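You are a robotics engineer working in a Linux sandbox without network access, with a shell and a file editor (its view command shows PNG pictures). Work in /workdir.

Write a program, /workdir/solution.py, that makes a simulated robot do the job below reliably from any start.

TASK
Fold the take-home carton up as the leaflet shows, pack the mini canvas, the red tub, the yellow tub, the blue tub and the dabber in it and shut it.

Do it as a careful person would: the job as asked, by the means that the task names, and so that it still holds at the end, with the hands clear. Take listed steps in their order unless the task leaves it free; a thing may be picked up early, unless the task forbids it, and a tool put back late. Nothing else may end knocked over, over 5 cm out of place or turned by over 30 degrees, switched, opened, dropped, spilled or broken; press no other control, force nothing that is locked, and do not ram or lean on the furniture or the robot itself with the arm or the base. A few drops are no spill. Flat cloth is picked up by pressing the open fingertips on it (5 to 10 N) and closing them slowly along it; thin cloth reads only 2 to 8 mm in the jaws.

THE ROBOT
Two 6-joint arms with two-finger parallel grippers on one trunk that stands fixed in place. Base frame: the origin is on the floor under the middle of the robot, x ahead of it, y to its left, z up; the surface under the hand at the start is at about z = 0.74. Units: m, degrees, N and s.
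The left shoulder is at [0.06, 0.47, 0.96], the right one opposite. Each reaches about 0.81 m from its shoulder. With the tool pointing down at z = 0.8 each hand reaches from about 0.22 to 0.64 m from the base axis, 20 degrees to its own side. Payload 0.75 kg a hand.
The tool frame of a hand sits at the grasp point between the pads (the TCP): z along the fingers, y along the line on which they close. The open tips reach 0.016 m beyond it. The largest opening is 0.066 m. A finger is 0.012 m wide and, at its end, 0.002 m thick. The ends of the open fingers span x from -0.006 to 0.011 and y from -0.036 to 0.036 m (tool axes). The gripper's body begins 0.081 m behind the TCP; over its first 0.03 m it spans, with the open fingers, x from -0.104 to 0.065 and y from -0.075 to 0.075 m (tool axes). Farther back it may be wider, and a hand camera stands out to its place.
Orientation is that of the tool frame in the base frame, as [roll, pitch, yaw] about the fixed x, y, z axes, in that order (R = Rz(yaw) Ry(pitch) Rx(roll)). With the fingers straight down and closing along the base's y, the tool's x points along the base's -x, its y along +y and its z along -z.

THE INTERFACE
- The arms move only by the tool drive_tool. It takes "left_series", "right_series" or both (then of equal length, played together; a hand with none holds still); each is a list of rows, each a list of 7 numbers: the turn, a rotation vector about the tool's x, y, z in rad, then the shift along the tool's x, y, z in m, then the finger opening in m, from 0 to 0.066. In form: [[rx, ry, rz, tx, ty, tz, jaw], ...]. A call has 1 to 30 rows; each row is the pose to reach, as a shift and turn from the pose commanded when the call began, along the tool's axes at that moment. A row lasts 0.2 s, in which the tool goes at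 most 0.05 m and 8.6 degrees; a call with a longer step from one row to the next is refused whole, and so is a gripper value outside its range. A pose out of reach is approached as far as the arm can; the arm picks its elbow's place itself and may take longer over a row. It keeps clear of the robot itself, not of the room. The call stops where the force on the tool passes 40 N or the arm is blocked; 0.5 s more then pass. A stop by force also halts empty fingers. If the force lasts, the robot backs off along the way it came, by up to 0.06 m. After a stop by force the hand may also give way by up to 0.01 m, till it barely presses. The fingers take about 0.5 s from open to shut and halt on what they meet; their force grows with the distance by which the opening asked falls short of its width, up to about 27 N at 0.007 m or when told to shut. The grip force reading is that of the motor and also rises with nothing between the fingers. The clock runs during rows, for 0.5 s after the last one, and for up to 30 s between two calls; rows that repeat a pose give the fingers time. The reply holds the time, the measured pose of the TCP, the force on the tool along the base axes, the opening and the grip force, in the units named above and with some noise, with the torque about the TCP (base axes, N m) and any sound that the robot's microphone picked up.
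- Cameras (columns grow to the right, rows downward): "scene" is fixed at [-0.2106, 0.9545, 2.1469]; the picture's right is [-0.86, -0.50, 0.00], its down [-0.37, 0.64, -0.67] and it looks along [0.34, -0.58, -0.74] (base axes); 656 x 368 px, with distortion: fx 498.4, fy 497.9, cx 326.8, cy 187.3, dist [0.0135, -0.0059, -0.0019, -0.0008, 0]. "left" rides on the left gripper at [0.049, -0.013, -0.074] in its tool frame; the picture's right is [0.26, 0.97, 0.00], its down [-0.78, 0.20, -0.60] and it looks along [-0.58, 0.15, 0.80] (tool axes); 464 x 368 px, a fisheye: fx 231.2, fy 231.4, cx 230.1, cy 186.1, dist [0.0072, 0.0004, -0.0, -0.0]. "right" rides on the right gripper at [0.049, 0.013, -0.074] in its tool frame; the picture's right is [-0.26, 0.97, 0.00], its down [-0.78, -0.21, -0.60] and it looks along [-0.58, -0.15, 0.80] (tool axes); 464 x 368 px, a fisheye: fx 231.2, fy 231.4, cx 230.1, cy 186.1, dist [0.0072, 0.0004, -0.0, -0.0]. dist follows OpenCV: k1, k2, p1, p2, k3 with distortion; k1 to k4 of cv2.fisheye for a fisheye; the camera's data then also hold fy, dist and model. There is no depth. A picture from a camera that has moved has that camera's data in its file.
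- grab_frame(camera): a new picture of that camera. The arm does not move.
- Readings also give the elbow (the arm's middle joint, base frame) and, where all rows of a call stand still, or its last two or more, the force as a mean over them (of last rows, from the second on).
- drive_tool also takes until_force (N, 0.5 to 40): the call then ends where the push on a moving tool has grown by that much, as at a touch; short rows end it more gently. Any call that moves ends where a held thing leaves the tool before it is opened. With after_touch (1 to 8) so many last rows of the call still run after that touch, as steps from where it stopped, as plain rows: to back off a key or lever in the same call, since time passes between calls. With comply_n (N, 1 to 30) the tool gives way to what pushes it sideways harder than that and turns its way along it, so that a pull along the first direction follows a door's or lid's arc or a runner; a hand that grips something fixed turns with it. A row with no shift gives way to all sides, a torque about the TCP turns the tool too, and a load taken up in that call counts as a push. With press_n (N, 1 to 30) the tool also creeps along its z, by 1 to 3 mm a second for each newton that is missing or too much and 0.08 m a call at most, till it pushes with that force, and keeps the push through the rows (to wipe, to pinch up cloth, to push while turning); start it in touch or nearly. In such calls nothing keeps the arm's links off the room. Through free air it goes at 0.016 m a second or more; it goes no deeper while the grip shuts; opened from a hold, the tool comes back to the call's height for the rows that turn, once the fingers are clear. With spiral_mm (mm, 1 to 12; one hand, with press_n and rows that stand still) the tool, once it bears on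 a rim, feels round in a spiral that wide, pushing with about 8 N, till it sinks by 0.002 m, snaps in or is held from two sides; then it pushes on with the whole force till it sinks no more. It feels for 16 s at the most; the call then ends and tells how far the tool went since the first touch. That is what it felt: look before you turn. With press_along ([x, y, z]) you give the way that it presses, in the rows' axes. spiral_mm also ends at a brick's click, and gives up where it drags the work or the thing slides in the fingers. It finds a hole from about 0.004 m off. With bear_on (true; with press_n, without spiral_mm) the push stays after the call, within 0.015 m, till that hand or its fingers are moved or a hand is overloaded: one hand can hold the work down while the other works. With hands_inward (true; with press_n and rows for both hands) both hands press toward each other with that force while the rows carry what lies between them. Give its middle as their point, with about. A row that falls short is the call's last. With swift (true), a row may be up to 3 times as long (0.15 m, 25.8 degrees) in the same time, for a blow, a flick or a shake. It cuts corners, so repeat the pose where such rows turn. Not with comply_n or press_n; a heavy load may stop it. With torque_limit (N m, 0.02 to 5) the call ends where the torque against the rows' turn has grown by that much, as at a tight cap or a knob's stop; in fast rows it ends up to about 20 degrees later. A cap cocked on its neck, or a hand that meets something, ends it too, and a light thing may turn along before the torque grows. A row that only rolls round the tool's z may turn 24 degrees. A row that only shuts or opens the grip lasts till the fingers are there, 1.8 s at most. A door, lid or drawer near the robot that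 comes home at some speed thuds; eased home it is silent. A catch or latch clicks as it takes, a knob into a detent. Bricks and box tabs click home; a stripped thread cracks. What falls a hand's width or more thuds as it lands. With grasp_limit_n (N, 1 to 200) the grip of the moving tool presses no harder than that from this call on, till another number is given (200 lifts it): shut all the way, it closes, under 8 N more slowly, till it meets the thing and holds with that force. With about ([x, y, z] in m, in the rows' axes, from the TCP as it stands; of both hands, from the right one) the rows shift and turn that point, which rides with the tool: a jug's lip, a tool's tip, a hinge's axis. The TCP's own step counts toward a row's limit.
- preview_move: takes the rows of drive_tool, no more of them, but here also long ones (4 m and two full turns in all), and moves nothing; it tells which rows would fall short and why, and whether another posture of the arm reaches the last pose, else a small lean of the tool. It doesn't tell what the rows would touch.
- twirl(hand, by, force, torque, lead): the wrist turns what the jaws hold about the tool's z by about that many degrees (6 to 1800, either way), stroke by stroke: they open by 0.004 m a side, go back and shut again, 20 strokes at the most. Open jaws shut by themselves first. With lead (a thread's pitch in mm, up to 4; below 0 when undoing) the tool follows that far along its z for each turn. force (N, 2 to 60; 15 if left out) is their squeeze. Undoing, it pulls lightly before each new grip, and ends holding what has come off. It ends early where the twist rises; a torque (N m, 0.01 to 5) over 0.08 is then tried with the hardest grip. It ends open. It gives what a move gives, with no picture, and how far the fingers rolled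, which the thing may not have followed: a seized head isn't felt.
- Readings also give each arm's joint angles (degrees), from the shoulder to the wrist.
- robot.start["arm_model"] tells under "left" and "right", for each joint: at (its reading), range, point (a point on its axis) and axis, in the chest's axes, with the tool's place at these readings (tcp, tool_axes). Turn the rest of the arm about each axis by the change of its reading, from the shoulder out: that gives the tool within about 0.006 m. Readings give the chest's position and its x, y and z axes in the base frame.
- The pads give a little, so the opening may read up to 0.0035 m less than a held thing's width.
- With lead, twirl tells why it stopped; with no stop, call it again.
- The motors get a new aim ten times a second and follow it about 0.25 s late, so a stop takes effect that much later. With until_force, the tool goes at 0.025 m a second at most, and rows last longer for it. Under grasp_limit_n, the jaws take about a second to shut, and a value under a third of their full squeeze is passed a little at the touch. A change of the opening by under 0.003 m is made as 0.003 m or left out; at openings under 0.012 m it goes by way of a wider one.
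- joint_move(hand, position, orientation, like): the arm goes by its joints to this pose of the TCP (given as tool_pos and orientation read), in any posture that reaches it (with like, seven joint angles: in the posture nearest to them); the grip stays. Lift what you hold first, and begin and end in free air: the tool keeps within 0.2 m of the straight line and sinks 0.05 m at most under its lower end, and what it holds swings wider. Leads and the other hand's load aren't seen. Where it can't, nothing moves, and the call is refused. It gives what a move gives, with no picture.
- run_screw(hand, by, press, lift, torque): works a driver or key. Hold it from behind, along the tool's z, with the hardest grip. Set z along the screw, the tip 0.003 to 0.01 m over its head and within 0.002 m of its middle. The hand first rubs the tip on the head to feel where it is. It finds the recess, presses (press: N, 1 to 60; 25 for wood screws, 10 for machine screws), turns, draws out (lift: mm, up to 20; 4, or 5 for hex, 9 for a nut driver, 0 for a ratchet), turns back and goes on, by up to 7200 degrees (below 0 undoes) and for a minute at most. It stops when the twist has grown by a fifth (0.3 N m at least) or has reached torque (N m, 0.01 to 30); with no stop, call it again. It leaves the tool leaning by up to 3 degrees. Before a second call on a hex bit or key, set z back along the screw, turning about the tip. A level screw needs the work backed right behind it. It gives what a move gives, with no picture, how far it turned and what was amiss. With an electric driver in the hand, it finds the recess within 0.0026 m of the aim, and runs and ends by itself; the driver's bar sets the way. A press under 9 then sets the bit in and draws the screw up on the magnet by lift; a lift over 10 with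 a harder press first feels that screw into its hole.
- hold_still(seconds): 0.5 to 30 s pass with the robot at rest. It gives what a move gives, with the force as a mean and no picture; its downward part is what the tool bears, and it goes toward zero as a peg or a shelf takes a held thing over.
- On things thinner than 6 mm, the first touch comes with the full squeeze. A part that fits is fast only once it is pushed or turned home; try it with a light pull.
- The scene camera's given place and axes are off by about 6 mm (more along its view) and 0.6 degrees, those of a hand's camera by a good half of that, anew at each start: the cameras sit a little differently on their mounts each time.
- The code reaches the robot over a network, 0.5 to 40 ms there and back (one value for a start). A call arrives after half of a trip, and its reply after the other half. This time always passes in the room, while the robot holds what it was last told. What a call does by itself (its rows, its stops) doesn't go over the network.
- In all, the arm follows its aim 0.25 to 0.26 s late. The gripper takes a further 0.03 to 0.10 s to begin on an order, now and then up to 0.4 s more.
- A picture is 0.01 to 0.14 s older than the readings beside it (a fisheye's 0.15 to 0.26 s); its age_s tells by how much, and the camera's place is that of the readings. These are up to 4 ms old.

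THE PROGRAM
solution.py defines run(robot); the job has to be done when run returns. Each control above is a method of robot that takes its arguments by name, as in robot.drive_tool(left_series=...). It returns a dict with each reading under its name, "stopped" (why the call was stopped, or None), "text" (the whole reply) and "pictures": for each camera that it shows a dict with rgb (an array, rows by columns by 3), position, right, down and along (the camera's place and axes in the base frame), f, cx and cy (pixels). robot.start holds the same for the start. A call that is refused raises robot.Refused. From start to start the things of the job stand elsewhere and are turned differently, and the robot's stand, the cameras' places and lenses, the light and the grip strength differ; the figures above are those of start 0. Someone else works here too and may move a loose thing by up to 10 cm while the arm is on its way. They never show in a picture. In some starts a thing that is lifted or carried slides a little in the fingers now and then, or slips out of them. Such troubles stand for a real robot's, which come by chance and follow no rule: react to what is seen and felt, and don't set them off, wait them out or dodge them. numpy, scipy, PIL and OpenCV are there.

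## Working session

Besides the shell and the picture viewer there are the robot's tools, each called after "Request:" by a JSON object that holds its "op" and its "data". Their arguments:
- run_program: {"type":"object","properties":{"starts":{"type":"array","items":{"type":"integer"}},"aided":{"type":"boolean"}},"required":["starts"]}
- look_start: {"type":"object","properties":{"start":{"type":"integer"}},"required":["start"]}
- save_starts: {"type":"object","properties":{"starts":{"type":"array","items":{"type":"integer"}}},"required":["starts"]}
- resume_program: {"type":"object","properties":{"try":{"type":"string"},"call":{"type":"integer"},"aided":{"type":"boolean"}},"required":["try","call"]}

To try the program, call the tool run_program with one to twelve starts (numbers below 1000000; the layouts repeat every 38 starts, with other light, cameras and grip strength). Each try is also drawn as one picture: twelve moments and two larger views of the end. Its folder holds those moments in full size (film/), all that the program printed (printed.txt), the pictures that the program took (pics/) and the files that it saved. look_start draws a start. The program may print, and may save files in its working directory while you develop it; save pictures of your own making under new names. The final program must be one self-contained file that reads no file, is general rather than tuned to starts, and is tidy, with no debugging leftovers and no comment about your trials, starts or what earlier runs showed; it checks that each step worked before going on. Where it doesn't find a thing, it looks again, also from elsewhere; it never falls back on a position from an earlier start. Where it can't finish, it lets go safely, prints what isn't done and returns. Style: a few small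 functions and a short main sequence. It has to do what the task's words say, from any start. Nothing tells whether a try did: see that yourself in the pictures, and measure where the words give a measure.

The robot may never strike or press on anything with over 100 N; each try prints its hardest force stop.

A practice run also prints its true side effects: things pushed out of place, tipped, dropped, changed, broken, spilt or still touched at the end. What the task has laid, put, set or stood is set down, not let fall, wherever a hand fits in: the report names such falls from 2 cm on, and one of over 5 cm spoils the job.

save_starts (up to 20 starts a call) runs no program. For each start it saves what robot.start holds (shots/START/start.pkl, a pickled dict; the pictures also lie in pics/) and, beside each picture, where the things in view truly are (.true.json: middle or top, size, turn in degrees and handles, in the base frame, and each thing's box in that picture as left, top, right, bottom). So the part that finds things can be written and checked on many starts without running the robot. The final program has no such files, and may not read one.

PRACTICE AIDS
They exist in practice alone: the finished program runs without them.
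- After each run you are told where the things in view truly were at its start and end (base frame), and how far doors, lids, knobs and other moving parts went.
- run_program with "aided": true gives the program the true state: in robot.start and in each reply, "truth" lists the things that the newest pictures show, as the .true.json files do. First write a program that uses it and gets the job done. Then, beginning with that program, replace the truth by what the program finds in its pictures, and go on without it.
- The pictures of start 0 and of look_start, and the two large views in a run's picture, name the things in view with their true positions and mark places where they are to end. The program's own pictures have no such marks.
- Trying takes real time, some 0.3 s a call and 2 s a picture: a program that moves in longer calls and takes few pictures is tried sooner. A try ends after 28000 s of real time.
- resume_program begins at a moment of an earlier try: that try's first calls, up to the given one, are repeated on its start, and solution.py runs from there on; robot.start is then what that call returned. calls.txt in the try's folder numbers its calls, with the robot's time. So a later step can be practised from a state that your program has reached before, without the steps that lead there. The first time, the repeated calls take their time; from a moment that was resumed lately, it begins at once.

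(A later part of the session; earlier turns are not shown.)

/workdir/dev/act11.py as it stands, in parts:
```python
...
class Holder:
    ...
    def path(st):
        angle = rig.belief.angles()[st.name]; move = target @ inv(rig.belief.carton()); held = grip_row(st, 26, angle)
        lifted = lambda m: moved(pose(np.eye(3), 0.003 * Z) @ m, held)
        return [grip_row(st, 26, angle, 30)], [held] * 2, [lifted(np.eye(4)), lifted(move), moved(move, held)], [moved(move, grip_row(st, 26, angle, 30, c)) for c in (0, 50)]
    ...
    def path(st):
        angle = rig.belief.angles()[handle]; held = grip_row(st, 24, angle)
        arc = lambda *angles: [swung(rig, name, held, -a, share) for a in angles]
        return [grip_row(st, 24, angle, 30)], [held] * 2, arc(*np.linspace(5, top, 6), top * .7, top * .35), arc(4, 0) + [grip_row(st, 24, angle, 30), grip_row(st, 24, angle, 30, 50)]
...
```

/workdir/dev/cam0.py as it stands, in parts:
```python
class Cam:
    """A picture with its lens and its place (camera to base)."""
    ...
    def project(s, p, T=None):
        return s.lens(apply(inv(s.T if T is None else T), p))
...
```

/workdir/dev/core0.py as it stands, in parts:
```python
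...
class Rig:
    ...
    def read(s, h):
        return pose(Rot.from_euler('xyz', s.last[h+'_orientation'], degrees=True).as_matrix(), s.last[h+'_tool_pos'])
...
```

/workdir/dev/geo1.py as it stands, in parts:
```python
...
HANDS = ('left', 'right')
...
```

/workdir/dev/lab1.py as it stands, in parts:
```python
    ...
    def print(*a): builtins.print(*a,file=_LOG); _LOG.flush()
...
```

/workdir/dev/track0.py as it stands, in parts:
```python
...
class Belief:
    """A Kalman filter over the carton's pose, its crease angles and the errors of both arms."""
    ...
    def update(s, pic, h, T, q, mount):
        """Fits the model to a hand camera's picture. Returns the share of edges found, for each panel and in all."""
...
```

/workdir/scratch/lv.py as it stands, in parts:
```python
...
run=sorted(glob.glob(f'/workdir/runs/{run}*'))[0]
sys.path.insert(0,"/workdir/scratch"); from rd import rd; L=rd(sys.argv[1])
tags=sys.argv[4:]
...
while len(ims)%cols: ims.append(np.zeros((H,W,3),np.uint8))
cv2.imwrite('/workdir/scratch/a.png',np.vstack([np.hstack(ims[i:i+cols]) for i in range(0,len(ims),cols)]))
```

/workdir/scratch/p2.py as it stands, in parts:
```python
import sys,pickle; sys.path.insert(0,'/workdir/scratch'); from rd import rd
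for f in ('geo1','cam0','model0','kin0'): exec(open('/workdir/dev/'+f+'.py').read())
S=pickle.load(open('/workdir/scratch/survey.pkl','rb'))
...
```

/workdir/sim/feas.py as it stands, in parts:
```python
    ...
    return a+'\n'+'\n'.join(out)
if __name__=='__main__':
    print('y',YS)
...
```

Request:
{"op": "run_program", "data": {"starts": [8], "aided": true}}

```text
start 8: the program ran to its end; ended at 11 s after 10 calls; force stops 0; side effects: none; picture: runs/037_start8/film.png
truly, at the start (base frame, m): take-home carton middle [0.376, -0.053, 0.741], turned -5.0 degrees; mini canvas middle [0.491, -0.358, 0.754], turned 94.0 degrees; take-home carton inside top [0.376, -0.051, 0.743], turned -5.0 degrees; red tub middle [0.341, 0.435, 0.756], turned -110.0 degrees; yellow tub middle [0.408, 0.411, 0.756], turned -70.0 degrees; blue tub middle [0.476, 0.386, 0.756], turned -30.0 degrees; dabber middle [0.606, -0.355, 0.754], turned -176.0 degrees; take-home carton front wall middle [0.366, -0.173, 0.741], turned to -0.0 degrees (shut 90.0, open 0.0); take-home carton wall top middle [0.364, -0.201, 0.741], turned to -0.0 degrees (shut 90.0, open 0.0); take-home carton left front ear middle [0.251, -0.165, 0.741], turned to -0.0 degrees (shut 90.0, open 0.0); take-home carton inner wall middle [0.362, -0.227, 0.741], turned to 0.0 degrees (shut 90.0, open 0.0); take-home carton left side middle [0.261, -0.043, 0.741], turned to -0.0 degrees (shut 90.0, open 0.0); take-home carton right front ear middle [0.481, -0.185, 0.741], turned to -0.0 degrees (shut 90.0, open 0.0); take-home carton right side middle [0.492, -0.063, 0.741], turned to 0.0 degrees (shut 90.0, open 0.0); take-home carton left lid wing middle [0.291, 0.194, 0.741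], turned to 0.0 degrees (shut 90.0, open 0.0); take-home carton lid middle [0.396, 0.182, 0.741], turned to 0.0 degrees (shut 90.0, open 0.0)
truly, at the end (base frame, m): take-home carton middle [0.376, -0.053, 0.741], turned -5.0 degrees; mini canvas middle [0.491, -0.358, 0.754], turned 94.0 degrees; take-home carton inside top [0.376, -0.051, 0.743], turned -5.0 degrees; red tub middle [0.341, 0.435, 0.756], turned -110.0 degrees; yellow tub middle [0.408, 0.411, 0.756], turned -70.0 degrees; blue tub middle [0.476, 0.386, 0.756], turned -30.0 degrees; dabber middle [0.606, -0.355, 0.754], turned -176.0 degrees; take-home carton lid flap middle [0.405, 0.293, 0.741], turned to 0.0 degrees (shut 90.0, open 0.0); take-home carton inner wall middle [0.362, -0.227, 0.741], turned to 0.0 degrees (shut 90.0, open 0.0); tub board middle [0.419, 0.415, 0.749], turned -110.0 degrees; take-home carton wall top middle [0.364, -0.201, 0.741], turned to -0.0 degrees (shut 90.0, open 0.0); take-home carton left lid wing middle [0.291, 0.194, 0.741], turned to 0.0 degrees (shut 90.0, open 0.0); take-home carton lid middle [0.396, 0.182, 0.741], turned to 0.0 degrees (shut 90.0, open 0.0); take-home carton front wall middle [0.366, -0.173, 0.741], turned to -0.0 degrees (shut 90.0, open 0.0); take-home carton left front ear middle [0.251, -0.165, 0.741], turned to -0.0 degrees (shut 90.0, open 0.0); take-home carton right front ear middle [0.481, -0.185, 0.741], turned to -0.0 degrees (shut 90.0, open 0.0)
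truly, parts that move: take-home carton front wall turns from 90 (shut) to 0 (open) degrees: -0 at the start, -0 to -0 on the way, -0 at the end; take-home carton wall top turns from 90 (shut) to 0 (open) degrees: -0 at the start, -0 to -0 on the way, -0 at the end; take-home carton left front ear turns from 90 (shut) to 0 (open) degrees: -0 at the start, -0 to -0 on the way, -0 at the end; take-home carton inner wall turns from 90 (shut) to 0 (open) degrees: 0 at the start, 0 to 0 on the way, 0 at the end; take-home carton left side turns from 90 (shut) to 0 (open) degrees: -0 at the start, -0 to -0 on the way, -0 at the end; take-home carton right front ear turns from 90 (shut) to 0 (open) degrees: -0 at the start, -0 to -0 on the way, -0 at the end; take-home carton right side turns from 90 (shut) to 0 (open) degrees: 0 at the start, 0 to 0 on the way, 0 at the end; take-home carton left lid wing turns from 90 (shut) to 0 (open) degrees: 0 at the start, 0 to 0 on the way, 0 at the end
```

```bash
cd /workdir; cat runs/037_start8/log.txt | cut -c1-260
```

```text
park left t 1.4 read [0.3306 0.3306 0.933 ] cmd [0.329  0.3317 0.933 ] dturn [ 0.  -0.4 -0. ] q [-27.2  -5.1 121.   -0.2  63.6 -26.5]
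park right t 1.4 read [ 0.3274 -0.3268  0.9327] cmd [ 0.329  -0.3317  0.933 ] dturn [-0.2 -0.5  0.1] q [ 27.9  -5.2 121.3   0.4  63.4  27.3]
None | clock: 1.4 / left_tool_pos: [0.3306, 0.3306, 0.933] / left_orientation: [-179.6, 0.4, 179.5] / left_wrist_force: [6.3, -3.8, -0.6] / left_ft_torque: [0.06, 0.0, 0.09] / left_finger_gap: 0.066 / left_grasp_force: 0.0 / left_joint angles: [27.2, -5.1, 0.0
   !! 2 left hand out of reach: row 7 (row 7: the arm is stretched; short by 0.021 m and 0.0 degrees)
near left t 3.7 read [0.4883 0.1153 0.9942] cmd [0.4985 0.0987 0.9961] dturn [0.1 0.  0.3] q [-39.6  52.9  17.5  -0.1 110.1 -39.9]
near right t 3.7 read [ 0.3266 -0.3272  0.9317] cmd [ 0.329  -0.3317  0.933 ] dturn [-0.2 -0.4 -0.1] q [ 27.9  -5.4 121.6   0.4  63.1  27.1]
None | clock: 3.7 / left_tool_pos: [0.4883, 0.1153, 0.9942] / left_orientation: [179.7, -0.4, -179.7] / left_wrist_force: [-5.1, 5.7, -1.1] / left_ft_torque: [-0.1, -0.04, -0.13] / left_finger_gap: 0.066 / left_grasp_force: 0.0 / left_joint angles: [39.6, 52.9
far left t 4.4 read [0.4882 0.1153 0.9942] cmd [0.4985 0.0987 0.9961] dturn [0.1 0.  0.3] q [-39.6  52.9  17.5  -0.1 110.2 -39.9]
far right t 4.4 read [ 0.3247 -0.3286  0.933 ] cmd [ 0.329  -0.3317  0.933 ] dturn [-0.  -0.9 -0.2] q [ 27.9  -5.5 121.5   0.5  64.   27. ]
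None | clock: 4.4 / left_tool_pos: [0.4882, 0.1153, 0.9942] / left_orientation: [179.7, -0.4, -179.7] / left_wrist_force: [-5.9, 5.9, -1.3] / left_ft_torque: [-0.15, -0.03, -0.14] / left_finger_gap: 0.066 / left_grasp_force: 0.0 / left_joint angles: [39.6, 52.
same left t 5.2 read [0.4882 0.1153 0.9941] cmd [0.4985 0.0987 0.9961] dturn [0.1 0.  0.3] q [-39.6  52.9  17.4  -0.1 110.2 -39.9]
same right t 5.2 read [ 0.3247 -0.3286  0.9332] cmd [ 0.329  -0.3317  0.933 ] dturn [-0.  -0.9 -0.2] q [ 27.8  -5.5 121.5   0.5  64.   26.9]
None | clock: 5.2 / left_tool_pos: [0.4882, 0.1153, 0.9941] / left_orientation: [179.7, -0.4, -179.7] / left_wrist_force: [-5.6, 5.3, -1.1] / left_mean force: [-5.74, 5.28, -1.06] / left_ft_torque: [-0.09, -0.09, -0.09] / left_finger_gap: 0.066 / left_grasp_fo
back left t 6.6 read [0.3967 0.1999 0.9865] cmd [0.4985 0.0987 0.9961] dturn [-0.2 -0.5  0.1] q [-38.7  15.8  83.1  -0.1  82.2 -39.1]
back right t 6.6 read [ 0.3252 -0.3286  0.934 ] cmd [ 0.329  -0.3317  0.933 ] dturn [-0.  -0.8 -0.1] q [ 27.8  -5.6 121.5   0.5  64.   26.9]
None | clock: 6.6 / left_tool_pos: [0.3967, 0.1999, 0.9865] / left_orientation: [179.4, -0.9, -179.5] / left_wrist_force: [6.5, -6.7, 1.4] / left_ft_torque: [-0.01, 0.08, 0.12] / left_finger_gap: 0.066 / left_grasp_force: 0.1 / left_joint angles: [38.7, 15.8, 
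joint left t 8.1 read [0.3283 0.329  0.9244] cmd [0.4985 0.0987 0.9961] dturn [-0.2 -0.6  0.5] q [-27.7  -3.4 121.   -0.   63.7 -27.7]
joint right t 8.1 read [ 0.3253 -0.3286  0.9344] cmd [ 0.329  -0.3317  0.933 ] dturn [-0.1 -0.8 -0.1] q [ 27.8  -5.7 121.4   0.5  64.   26.9]
None | clock: 8.1 / left_tool_pos: [0.3283, 0.329, 0.9244] / left_orientation: [179.4, -1.0, -179.9] / left_wrist_force: [5.4, -4.0, 0.7] / left_ft_torque: [0.04, 0.13, 0.14] / left_finger_gap: 0.066 / left_grasp_force: 0.0 / left_joint angles: [27.7, -3.4, 0.
joint left t 8.9 read [0.3283 0.3295 0.9236] cmd [0.4985 0.0987 0.9961] dturn [-0.2 -0.6  0.5] q [-27.7  -3.5 121.2  -0.   63.4 -27.7]
joint right t 8.9 read [ 0.3265 -0.3297  0.9275] cmd [ 0.329  -0.3317  0.933 ] dturn [ 0.7 -1.3 -0.2] q [ 27.8  -4.4 121.5   0.1  63.6  27. ]
None | clock: 8.9 / left_tool_pos: [0.3283, 0.3295, 0.9236] / left_orientation: [179.4, -1.0, -179.9] / left_wrist_force: [6.3, -4.2, -1.6] / left_ft_torque: [0.03, 0.13, 0.11] / left_finger_gap: 0.066 / left_grasp_force: 0.1 / left_joint angles: [27.7, -3.5, 
up left t 9.6 read [0.3231 0.332  0.9389] cmd [0.4985 0.0987 0.9961] dturn [-0.5 -1.2  0.5] q [-27.7  -5.4 120.2  -0.   67.1 -27.7]
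up right t 9.6 read [ 0.3247 -0.3309  0.9389] cmd [ 0.329  -0.3317  0.933 ] dturn [ 1.2 -2.4 -0.2] q [ 27.7  -5.  119.8   0.   67.1  27. ]
None | clock: 9.6 / left_tool_pos: [0.3231, 0.332, 0.9389] / left_orientation: [179.1, -1.6, -179.9] / left_wrist_force: [-0.3, -0.1, -4.7] / left_ft_torque: [-0.06, -0.05, 0.09] / left_finger_gap: 0.066 / left_grasp_force: 0.1 / left_joint angles: [27.7, -5.4
down left t 10.4 read [0.3288 0.3308 0.9285] cmd [0.4985 0.0987 0.9961] dturn [0.2 0.2 0.5] q [-27.4  -4.5 121.3  -0.   63.5 -27.5]
down right t 10.4 read [ 0.3286 -0.3293  0.93  ] cmd [ 0.329  -0.3317  0.933 ] dturn [ 0.6 -1.1 -0.1] q [ 27.7  -4.4 120.9   0.   63.9  27. ]
None | clock: 10.4 / left_tool_pos: [0.3288, 0.3308, 0.9285] / left_orientation: [179.8, -0.2, -179.9] / left_wrist_force: [0.6, -2.3, 3.0] / left_ft_torque: [0.02, 0.1, 0.11] / left_finger_gap: 0.066 / left_grasp_force: 0.2 / left_joint angles: [27.4, -4.5, 0
   !! 10 stopped in row 1 (left hand): the force on the tool changed by as much as was asked; the commanded pose now lies on the row's line, as far along as th
touch left t 11.3 read [0.3274 0.3314 0.9285] cmd [0.4985 0.0987 0.9961] dturn [-0.  -0.3  0.5] q [-27.4  -4.4 121.3  -0.   63.9 -27.4]
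touch right t 11.3 read [ 0.329  -0.3289  0.9295] cmd [ 0.329  -0.3317  0.933 ] dturn [ 0.5 -1.1 -0.1] q [ 27.7  -4.3 121.    0.   63.7  27. ]
stopped in row 1 (left hand): the force on the tool changed by as much as was asked; the commanded pose now lies on the row's line, as far along as the tool got | clock: 11.3 / left_tool_pos: [0.3274, 0.3314, 0.9285] / left_orientation: [179.6, -0.7, -179.9] /
== mark 10 end
```

```bash
cd /workdir; cat > scratch/tk.py <<'EOF'
import sys,pickle,os; sys.path.insert(0,'/workdir/scratch'); from rd import rd
for f in ('geo1','cam0','model0','kin0',os.environ.get('TK','track0')): exec(open('/workdir/dev/'+f+'.py').read())
np.set_printoptions(suppress=True,linewidth=200)
def belief(e):
    B=Belief.__new__(Belief); B.__dict__.update(pickle.loads(e['belief'])); return B
def overlay(e,B,tag='',sc=1.):
    im=cv2.resize(e['pic']['rgb'][:,:,::-1].copy(),None,fx=sc,fy=sc,interpolation=cv2.INTER_CUBIC)
    if hasattr(B,'debug'):
        uv,n,kind,hidden,total,r=B.debug
        for p,k,h,t in zip(uv,kind,hidden,total):
            c=(120,60,60) if h else ((0,200,0) if k<2 else (200,200,0)) if t>.2 else (0,0,255) if k<2 else (0,140,255)
            cv2.circle(im,tuple(((p+.5)*sc).astype(int).tolist()),1,c,-1)
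    im=cv2.rotate(im,cv2.ROTATE_180); cv2.putText(im,tag,(4,14),0,.5,(0,255,255),1); return im
def sheet(ims,cols):
    while len(ims)%cols: ims.append(ims[0]*0)
    cv2.imwrite('/workdir/scratch/a.png',np.vstack([np.hstack(ims[i:i+cols]) for i in range(0,len(ims),cols)]))
if __name__=='__main__':
    ims=[]
    for a in sys.argv[1:]:
        run,*idx=a.split(':'); L=rd(run); out=[]
        for i,e in enumerate(L):
            if 'belief' not in e or idx and str(i) not in idx[0].split(','): continue
            B=belief(e); t=time.time(); share,found=B.update(e['pic'],e['cam'],e['read'],e['q'],e['mount']); out.append(f"{i}{e['cam'][0]}:{e['tag']} {found:.2f}")
            if idx: ims.append(overlay(e,B,out[-1]))
        print(run,' '.join(out),round(time.time()-t,2))
    if ims: sheet(ims,3)
EOF
python3 scratch/tk.py 032_start8 033 034 035
```

```text
032_start8 6l:slide 0.91 7r:slide 0.79 8l:slid 0.95 9l:hold 0.94 10r:tip 0.96 11r:low 0.95 15r:tipped 0.96 16l:hold 0.95 17r:scoop 0.94 18r:scooped 0.80 19l:hold 0.95 20r:lay 0.73 21r:over 0.85 27r:carry 0.75 28r:carried 0.86 29l:hold 0.91 30r:rock 0.68 31r:rocked 0.66 32l:hold 0.75 33r:scoop 0.93 34r:scooped 0.90 35l:hold 0.79 36r:lay 0.81 37r:over 0.80 41r:laid 0.83 42l:hold 0.62 43r:ear 0.70 44r:eared 0.74 45l:hold 0.87 46r:ear 0.84 47r:eared 0.84 48r:hold 0.71 49l:ear 0.84 50l:eared 0.74 51r:hold 0.85 52l:ear 0.61 53l:eared 0.91 54r:hold 0.87 55l:rock 0.77 56l:rocked 0.85 57l:hold 0.83 58r:front 0.65 76r:up 0.47 80r:rolled 0.58 81r:carry 0.86 82r:carried 0.88 83r:hold 0.92 84l:tip 0.78 85l:low 0.80 89l:tipped 0.75 90r:hold 0.62 91l:scoop 0.86 92l:scooped 0.93 93r:hold 0.68 94l:lay 0.87 95l:laid 0.79 96r:hold 0.77 97l:rock 0.81 98l:rocked 0.86 99r:hold 0.94 100l:scoop 0.69 101l:scooped 0.61 102r:carry 0.61 103r:carried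 0.67 104r:hold 0.93 105l:lay 0.62 106l:laid 0.28 107l:hold 0.70 108r:rock 0.83 109r:rocked 0.87 110r:hold 0.84 111l:scoop 0.91 112l:scooped 0.81 113r:hold 0.79 114l:lay 0.80 115l:laid 0.79 116r:carry 0.73 117r:carried 0.77 118r:hold 0.75 119l:lid 0.83 123l:lifted 0.59 124l:back 0.76 129l:raised 0.30 130r:hold 0.72 131l:lid 0.69 135l:lifted 0.64 136l:back 0.54 141l:raised 0.13 0.09
033 0r:hold 0.28 1l:ear 0.80 5l:eared 0.78 6r:hold 0.40 7l:ear 0.82 12l:eared 0.86 13r:hold 0.82 14l:lid 0.80 18l:lifted 0.66 19l:back 0.40 24l:raised 0.28 0.1
034 0r:hold 0.41 1l:ear 0.79 6l:eared 0.78 7r:hold 0.43 8l:ear 0.81 13l:eared 0.82 14r:hold 0.84 15l:lid 0.81 19l:lifted 0.88 20l:back 0.79 25l:raised 0.34 26r:stop 0.21 27l:back 0.06 28r:shut 0.64 29r:shut 0.74 30r:shut 0.67 31r:shut 0.37 32r:shut 0.06 33r:shut 0.05 34r:lower 0.00 35r:tuck 0.05 36r:tuck 0.08 37r:tuck 0.14 0.07
035 0r:hold 0.71 1l:lay 0.79 0.05
```

```bash
cd /workdir; python3 scratch/tk.py 032_start8:76,80,106,124,129 034:0,25,26,27,30,32,34
```

```text
032_start8 76r:up 0.47 80r:rolled 0.58 106l:laid 0.28 124l:back 0.76 129l:raised 0.30 0.1
034 0r:hold 0.41 25l:raised 0.34 26r:stop 0.21 27l:back 0.06 30r:shut 0.67 32r:shut 0.06 34r:lower 0.00 0.07
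```

View /workdir/scratch/a.png

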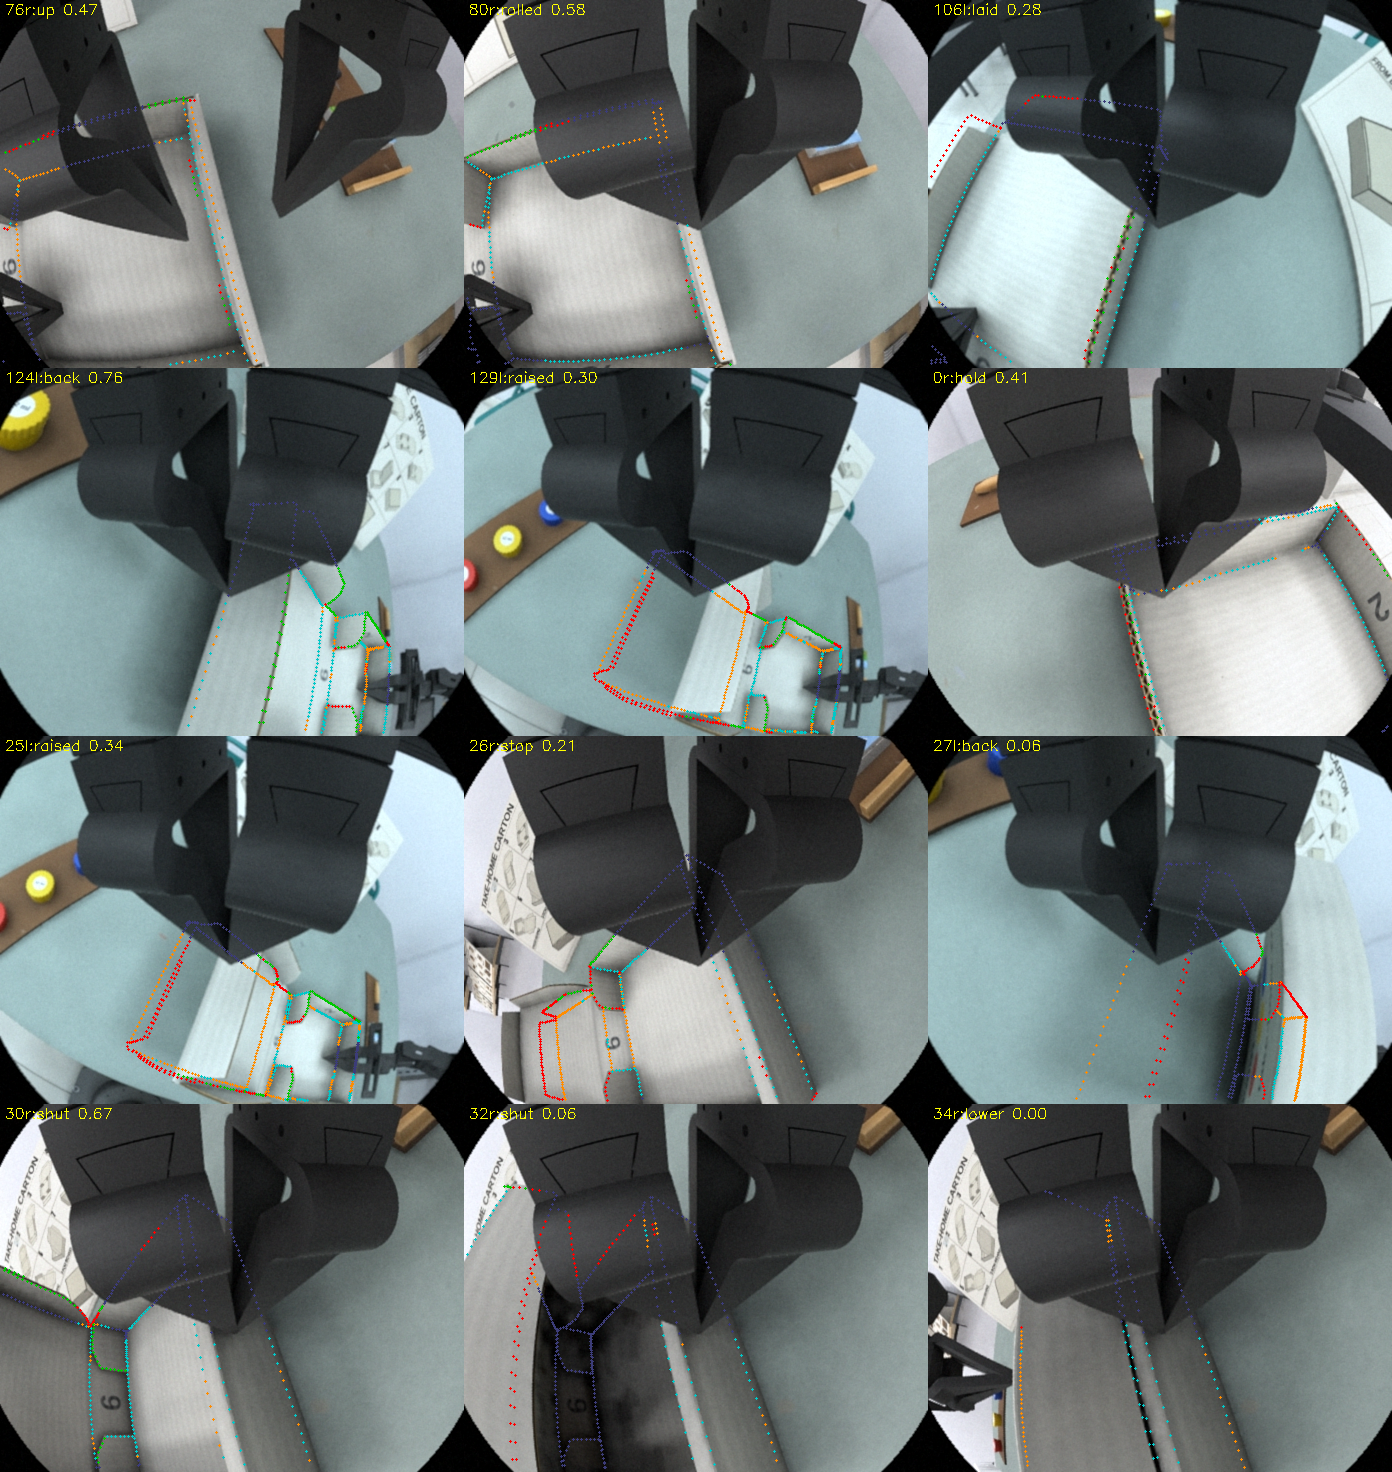

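```bash
cd /workdir; cat > scratch/fm.py <<'EOF'
exec(open('/workdir/scratch/tk.py').read().split("if __name__")[0])
# gap is not logged: cluster by tag
L=[e for r in ('032_start8','032_start9','032_start1') for e in rd(r) if e['cam']!='scene']
OPEN_T=('scoop','scooped','tip','low','tipped','survey'); SHUT_T=('hold','lay','laid','slide','slid','back','raised')
FINGER=np.array([(-1.2,0,16),(8.6,0,16),(8.6,2.2,16),(-18.5,4,-34),(16,16.5,-19),(-27,0,-60),(22,0,-60),(16,0,-19)]+eval(sys.argv[1]))/1000
L=[e for e in rd('032_start8') if e['cam']!='scene']; ims=[]
for tags,gap in ((OPEN_T,.062),(SHUT_T,0)):
    for h in HANDS:
        E=[e for e in L if e['cam']==h and e['tag'] in tags and e['tag']!='survey']
        im=np.percentile([e['pic']['rgb'].max(2) for e in E],80,axis=0).astype(np.uint8); im=cv2.cvtColor(cv2.resize(im,None,fx=1.5,fy=1.5),cv2.COLOR_GRAY2BGR); im=cv2.convertScaleAbs(im,alpha=1.4); c=Cam(E[0]['pic'])
        for s in (-1,1):
            P=FINGER*[1,s,1]+[0,s*gap/2,0]; P=np.vstack([np.linspace(a,b,5) for a,b in itertools.combinations(P,2)])
            uv=c.project(P,E[0]['mount']); cv2.polylines(im,[cv2.convexHull((uv*1.5).astype(np.int32))],1,(0,0,255))
            for k,p in enumerate(c.project(FINGER*[1,s,1]+[0,s*gap/2,0],E[0]['mount'])): cv2.circle(im,tuple((p*1.5).astype(int).tolist()),2,(0,255,0),-1)
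        ims.append(cv2.rotate(im,cv2.ROTATE_180))
sheet(ims,2)
EOF
python3 scratch/fm.py "[(22,30,-25),(22,36,-40),(22,30,-60)]"
```

```text
(no output)
```

View /workdir/scratch/a.png

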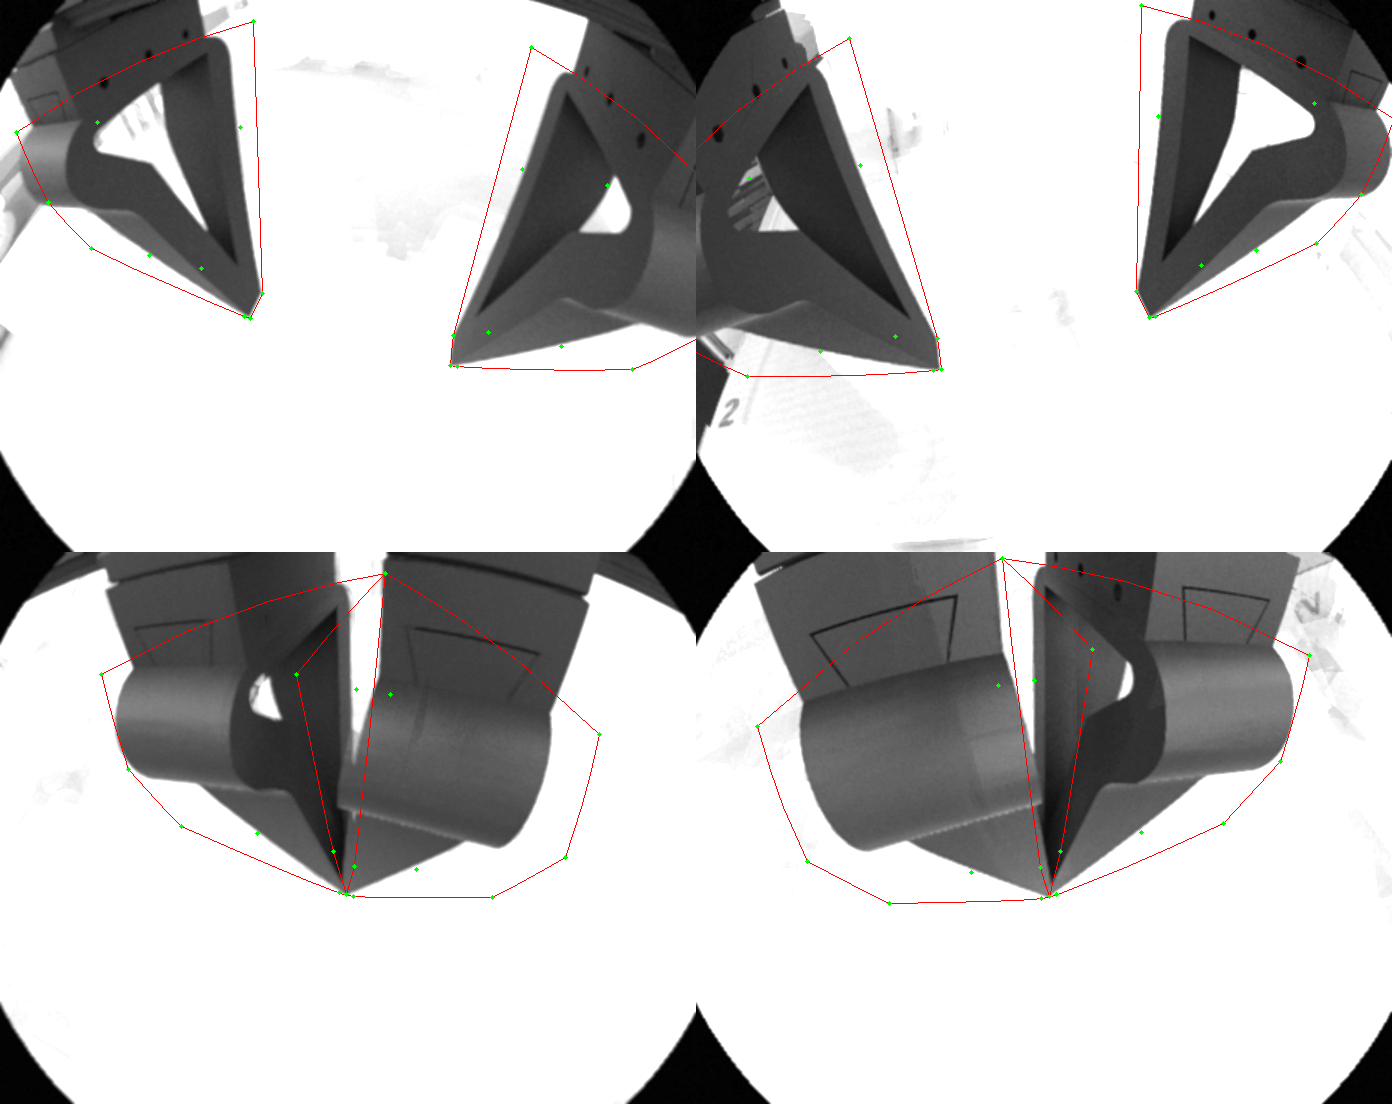

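```bash
cd /workdir; cat > scratch/fm2.py <<'EOF'
exec(open('/workdir/scratch/tk.py').read().split("if __name__")[0])
from scipy.optimize import minimize
OPEN_T=('scoop','scooped','tip','low','tipped'); SHUT_T=('hold','lay','laid','slide','slid','back','raised')
L=[e for e in rd('032_start8') if e['cam']!='scene']; D=[]
for tags,gap in ((OPEN_T,.062),(SHUT_T,0)):
    for h in HANDS:
        E=[e for e in L if e['cam']==h and e['tag'] in tags]
        im=np.percentile([e['pic']['rgb'].max(2) for e in E],70,axis=0).astype(np.uint8); c=Cam(E[0]['pic']); y,x=np.mgrid[:368,:464]
        D.append((im,(im<115),(np.hypot(x-c.c[0],y-c.c[1])<215),c,E[0]['mount'],gap))
FIX=[(-1.2,0,16),(8.6,2.2,16),(-27,0,-60),(8.6,0,16)]
def mask(V,c,M,gap):
    m=np.zeros((368,464),np.uint8)
    for s in (-1,1):
        P=V/1000*[1,s,1]+[0,s*gap/2,0]; uv=c.project(P,M); cv2.fillConvexPoly(m,cv2.convexHull((uv*16).astype(np.int32)),1,shift=4)
    return m>0
def cost(x):
    V=np.vstack([FIX,x.reshape(-1,3)]); t=0
    for im,dark,ok,c,M,gap in D:
        m=mask(V,c,M,gap); t+=6*(dark&~m&ok).sum()+(m&~dark&ok).sum()
    return t
x=np.array([(17,28,-33),(19,34,-42),(19,32,-55),(20,28,-80),(20,0,-80),(-20,30,-40)],float).ravel(); best=cost(x); rng=np.random.default_rng(0)
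for k in range(2500):
    y=x.copy(); i=rng.integers(len(x)//3)*3; y[i:i+3]+=rng.integers(-2,3,3); c=cost(y)
    if c<best: x,best=y,c
print(best,x.reshape(-1,3).astype(int).tolist()); V=np.vstack([FIX,x.reshape(-1,3)]); ims=[]
for im,dark,ok,c,M,gap in D:
    im=cv2.cvtColor(im,8); im[mask(V,c,M,gap),2]=160; ims.append(cv2.rotate(im,cv2.ROTATE_180))
sheet(ims,2)
EOF
python3 scratch/fm2.py
```

```text
94582 [[21, 18, -28], [28, 27, -50], [19, 28, -52], [16, 26, -76], [19, 8, -89], [-20, 30, -40]]
```

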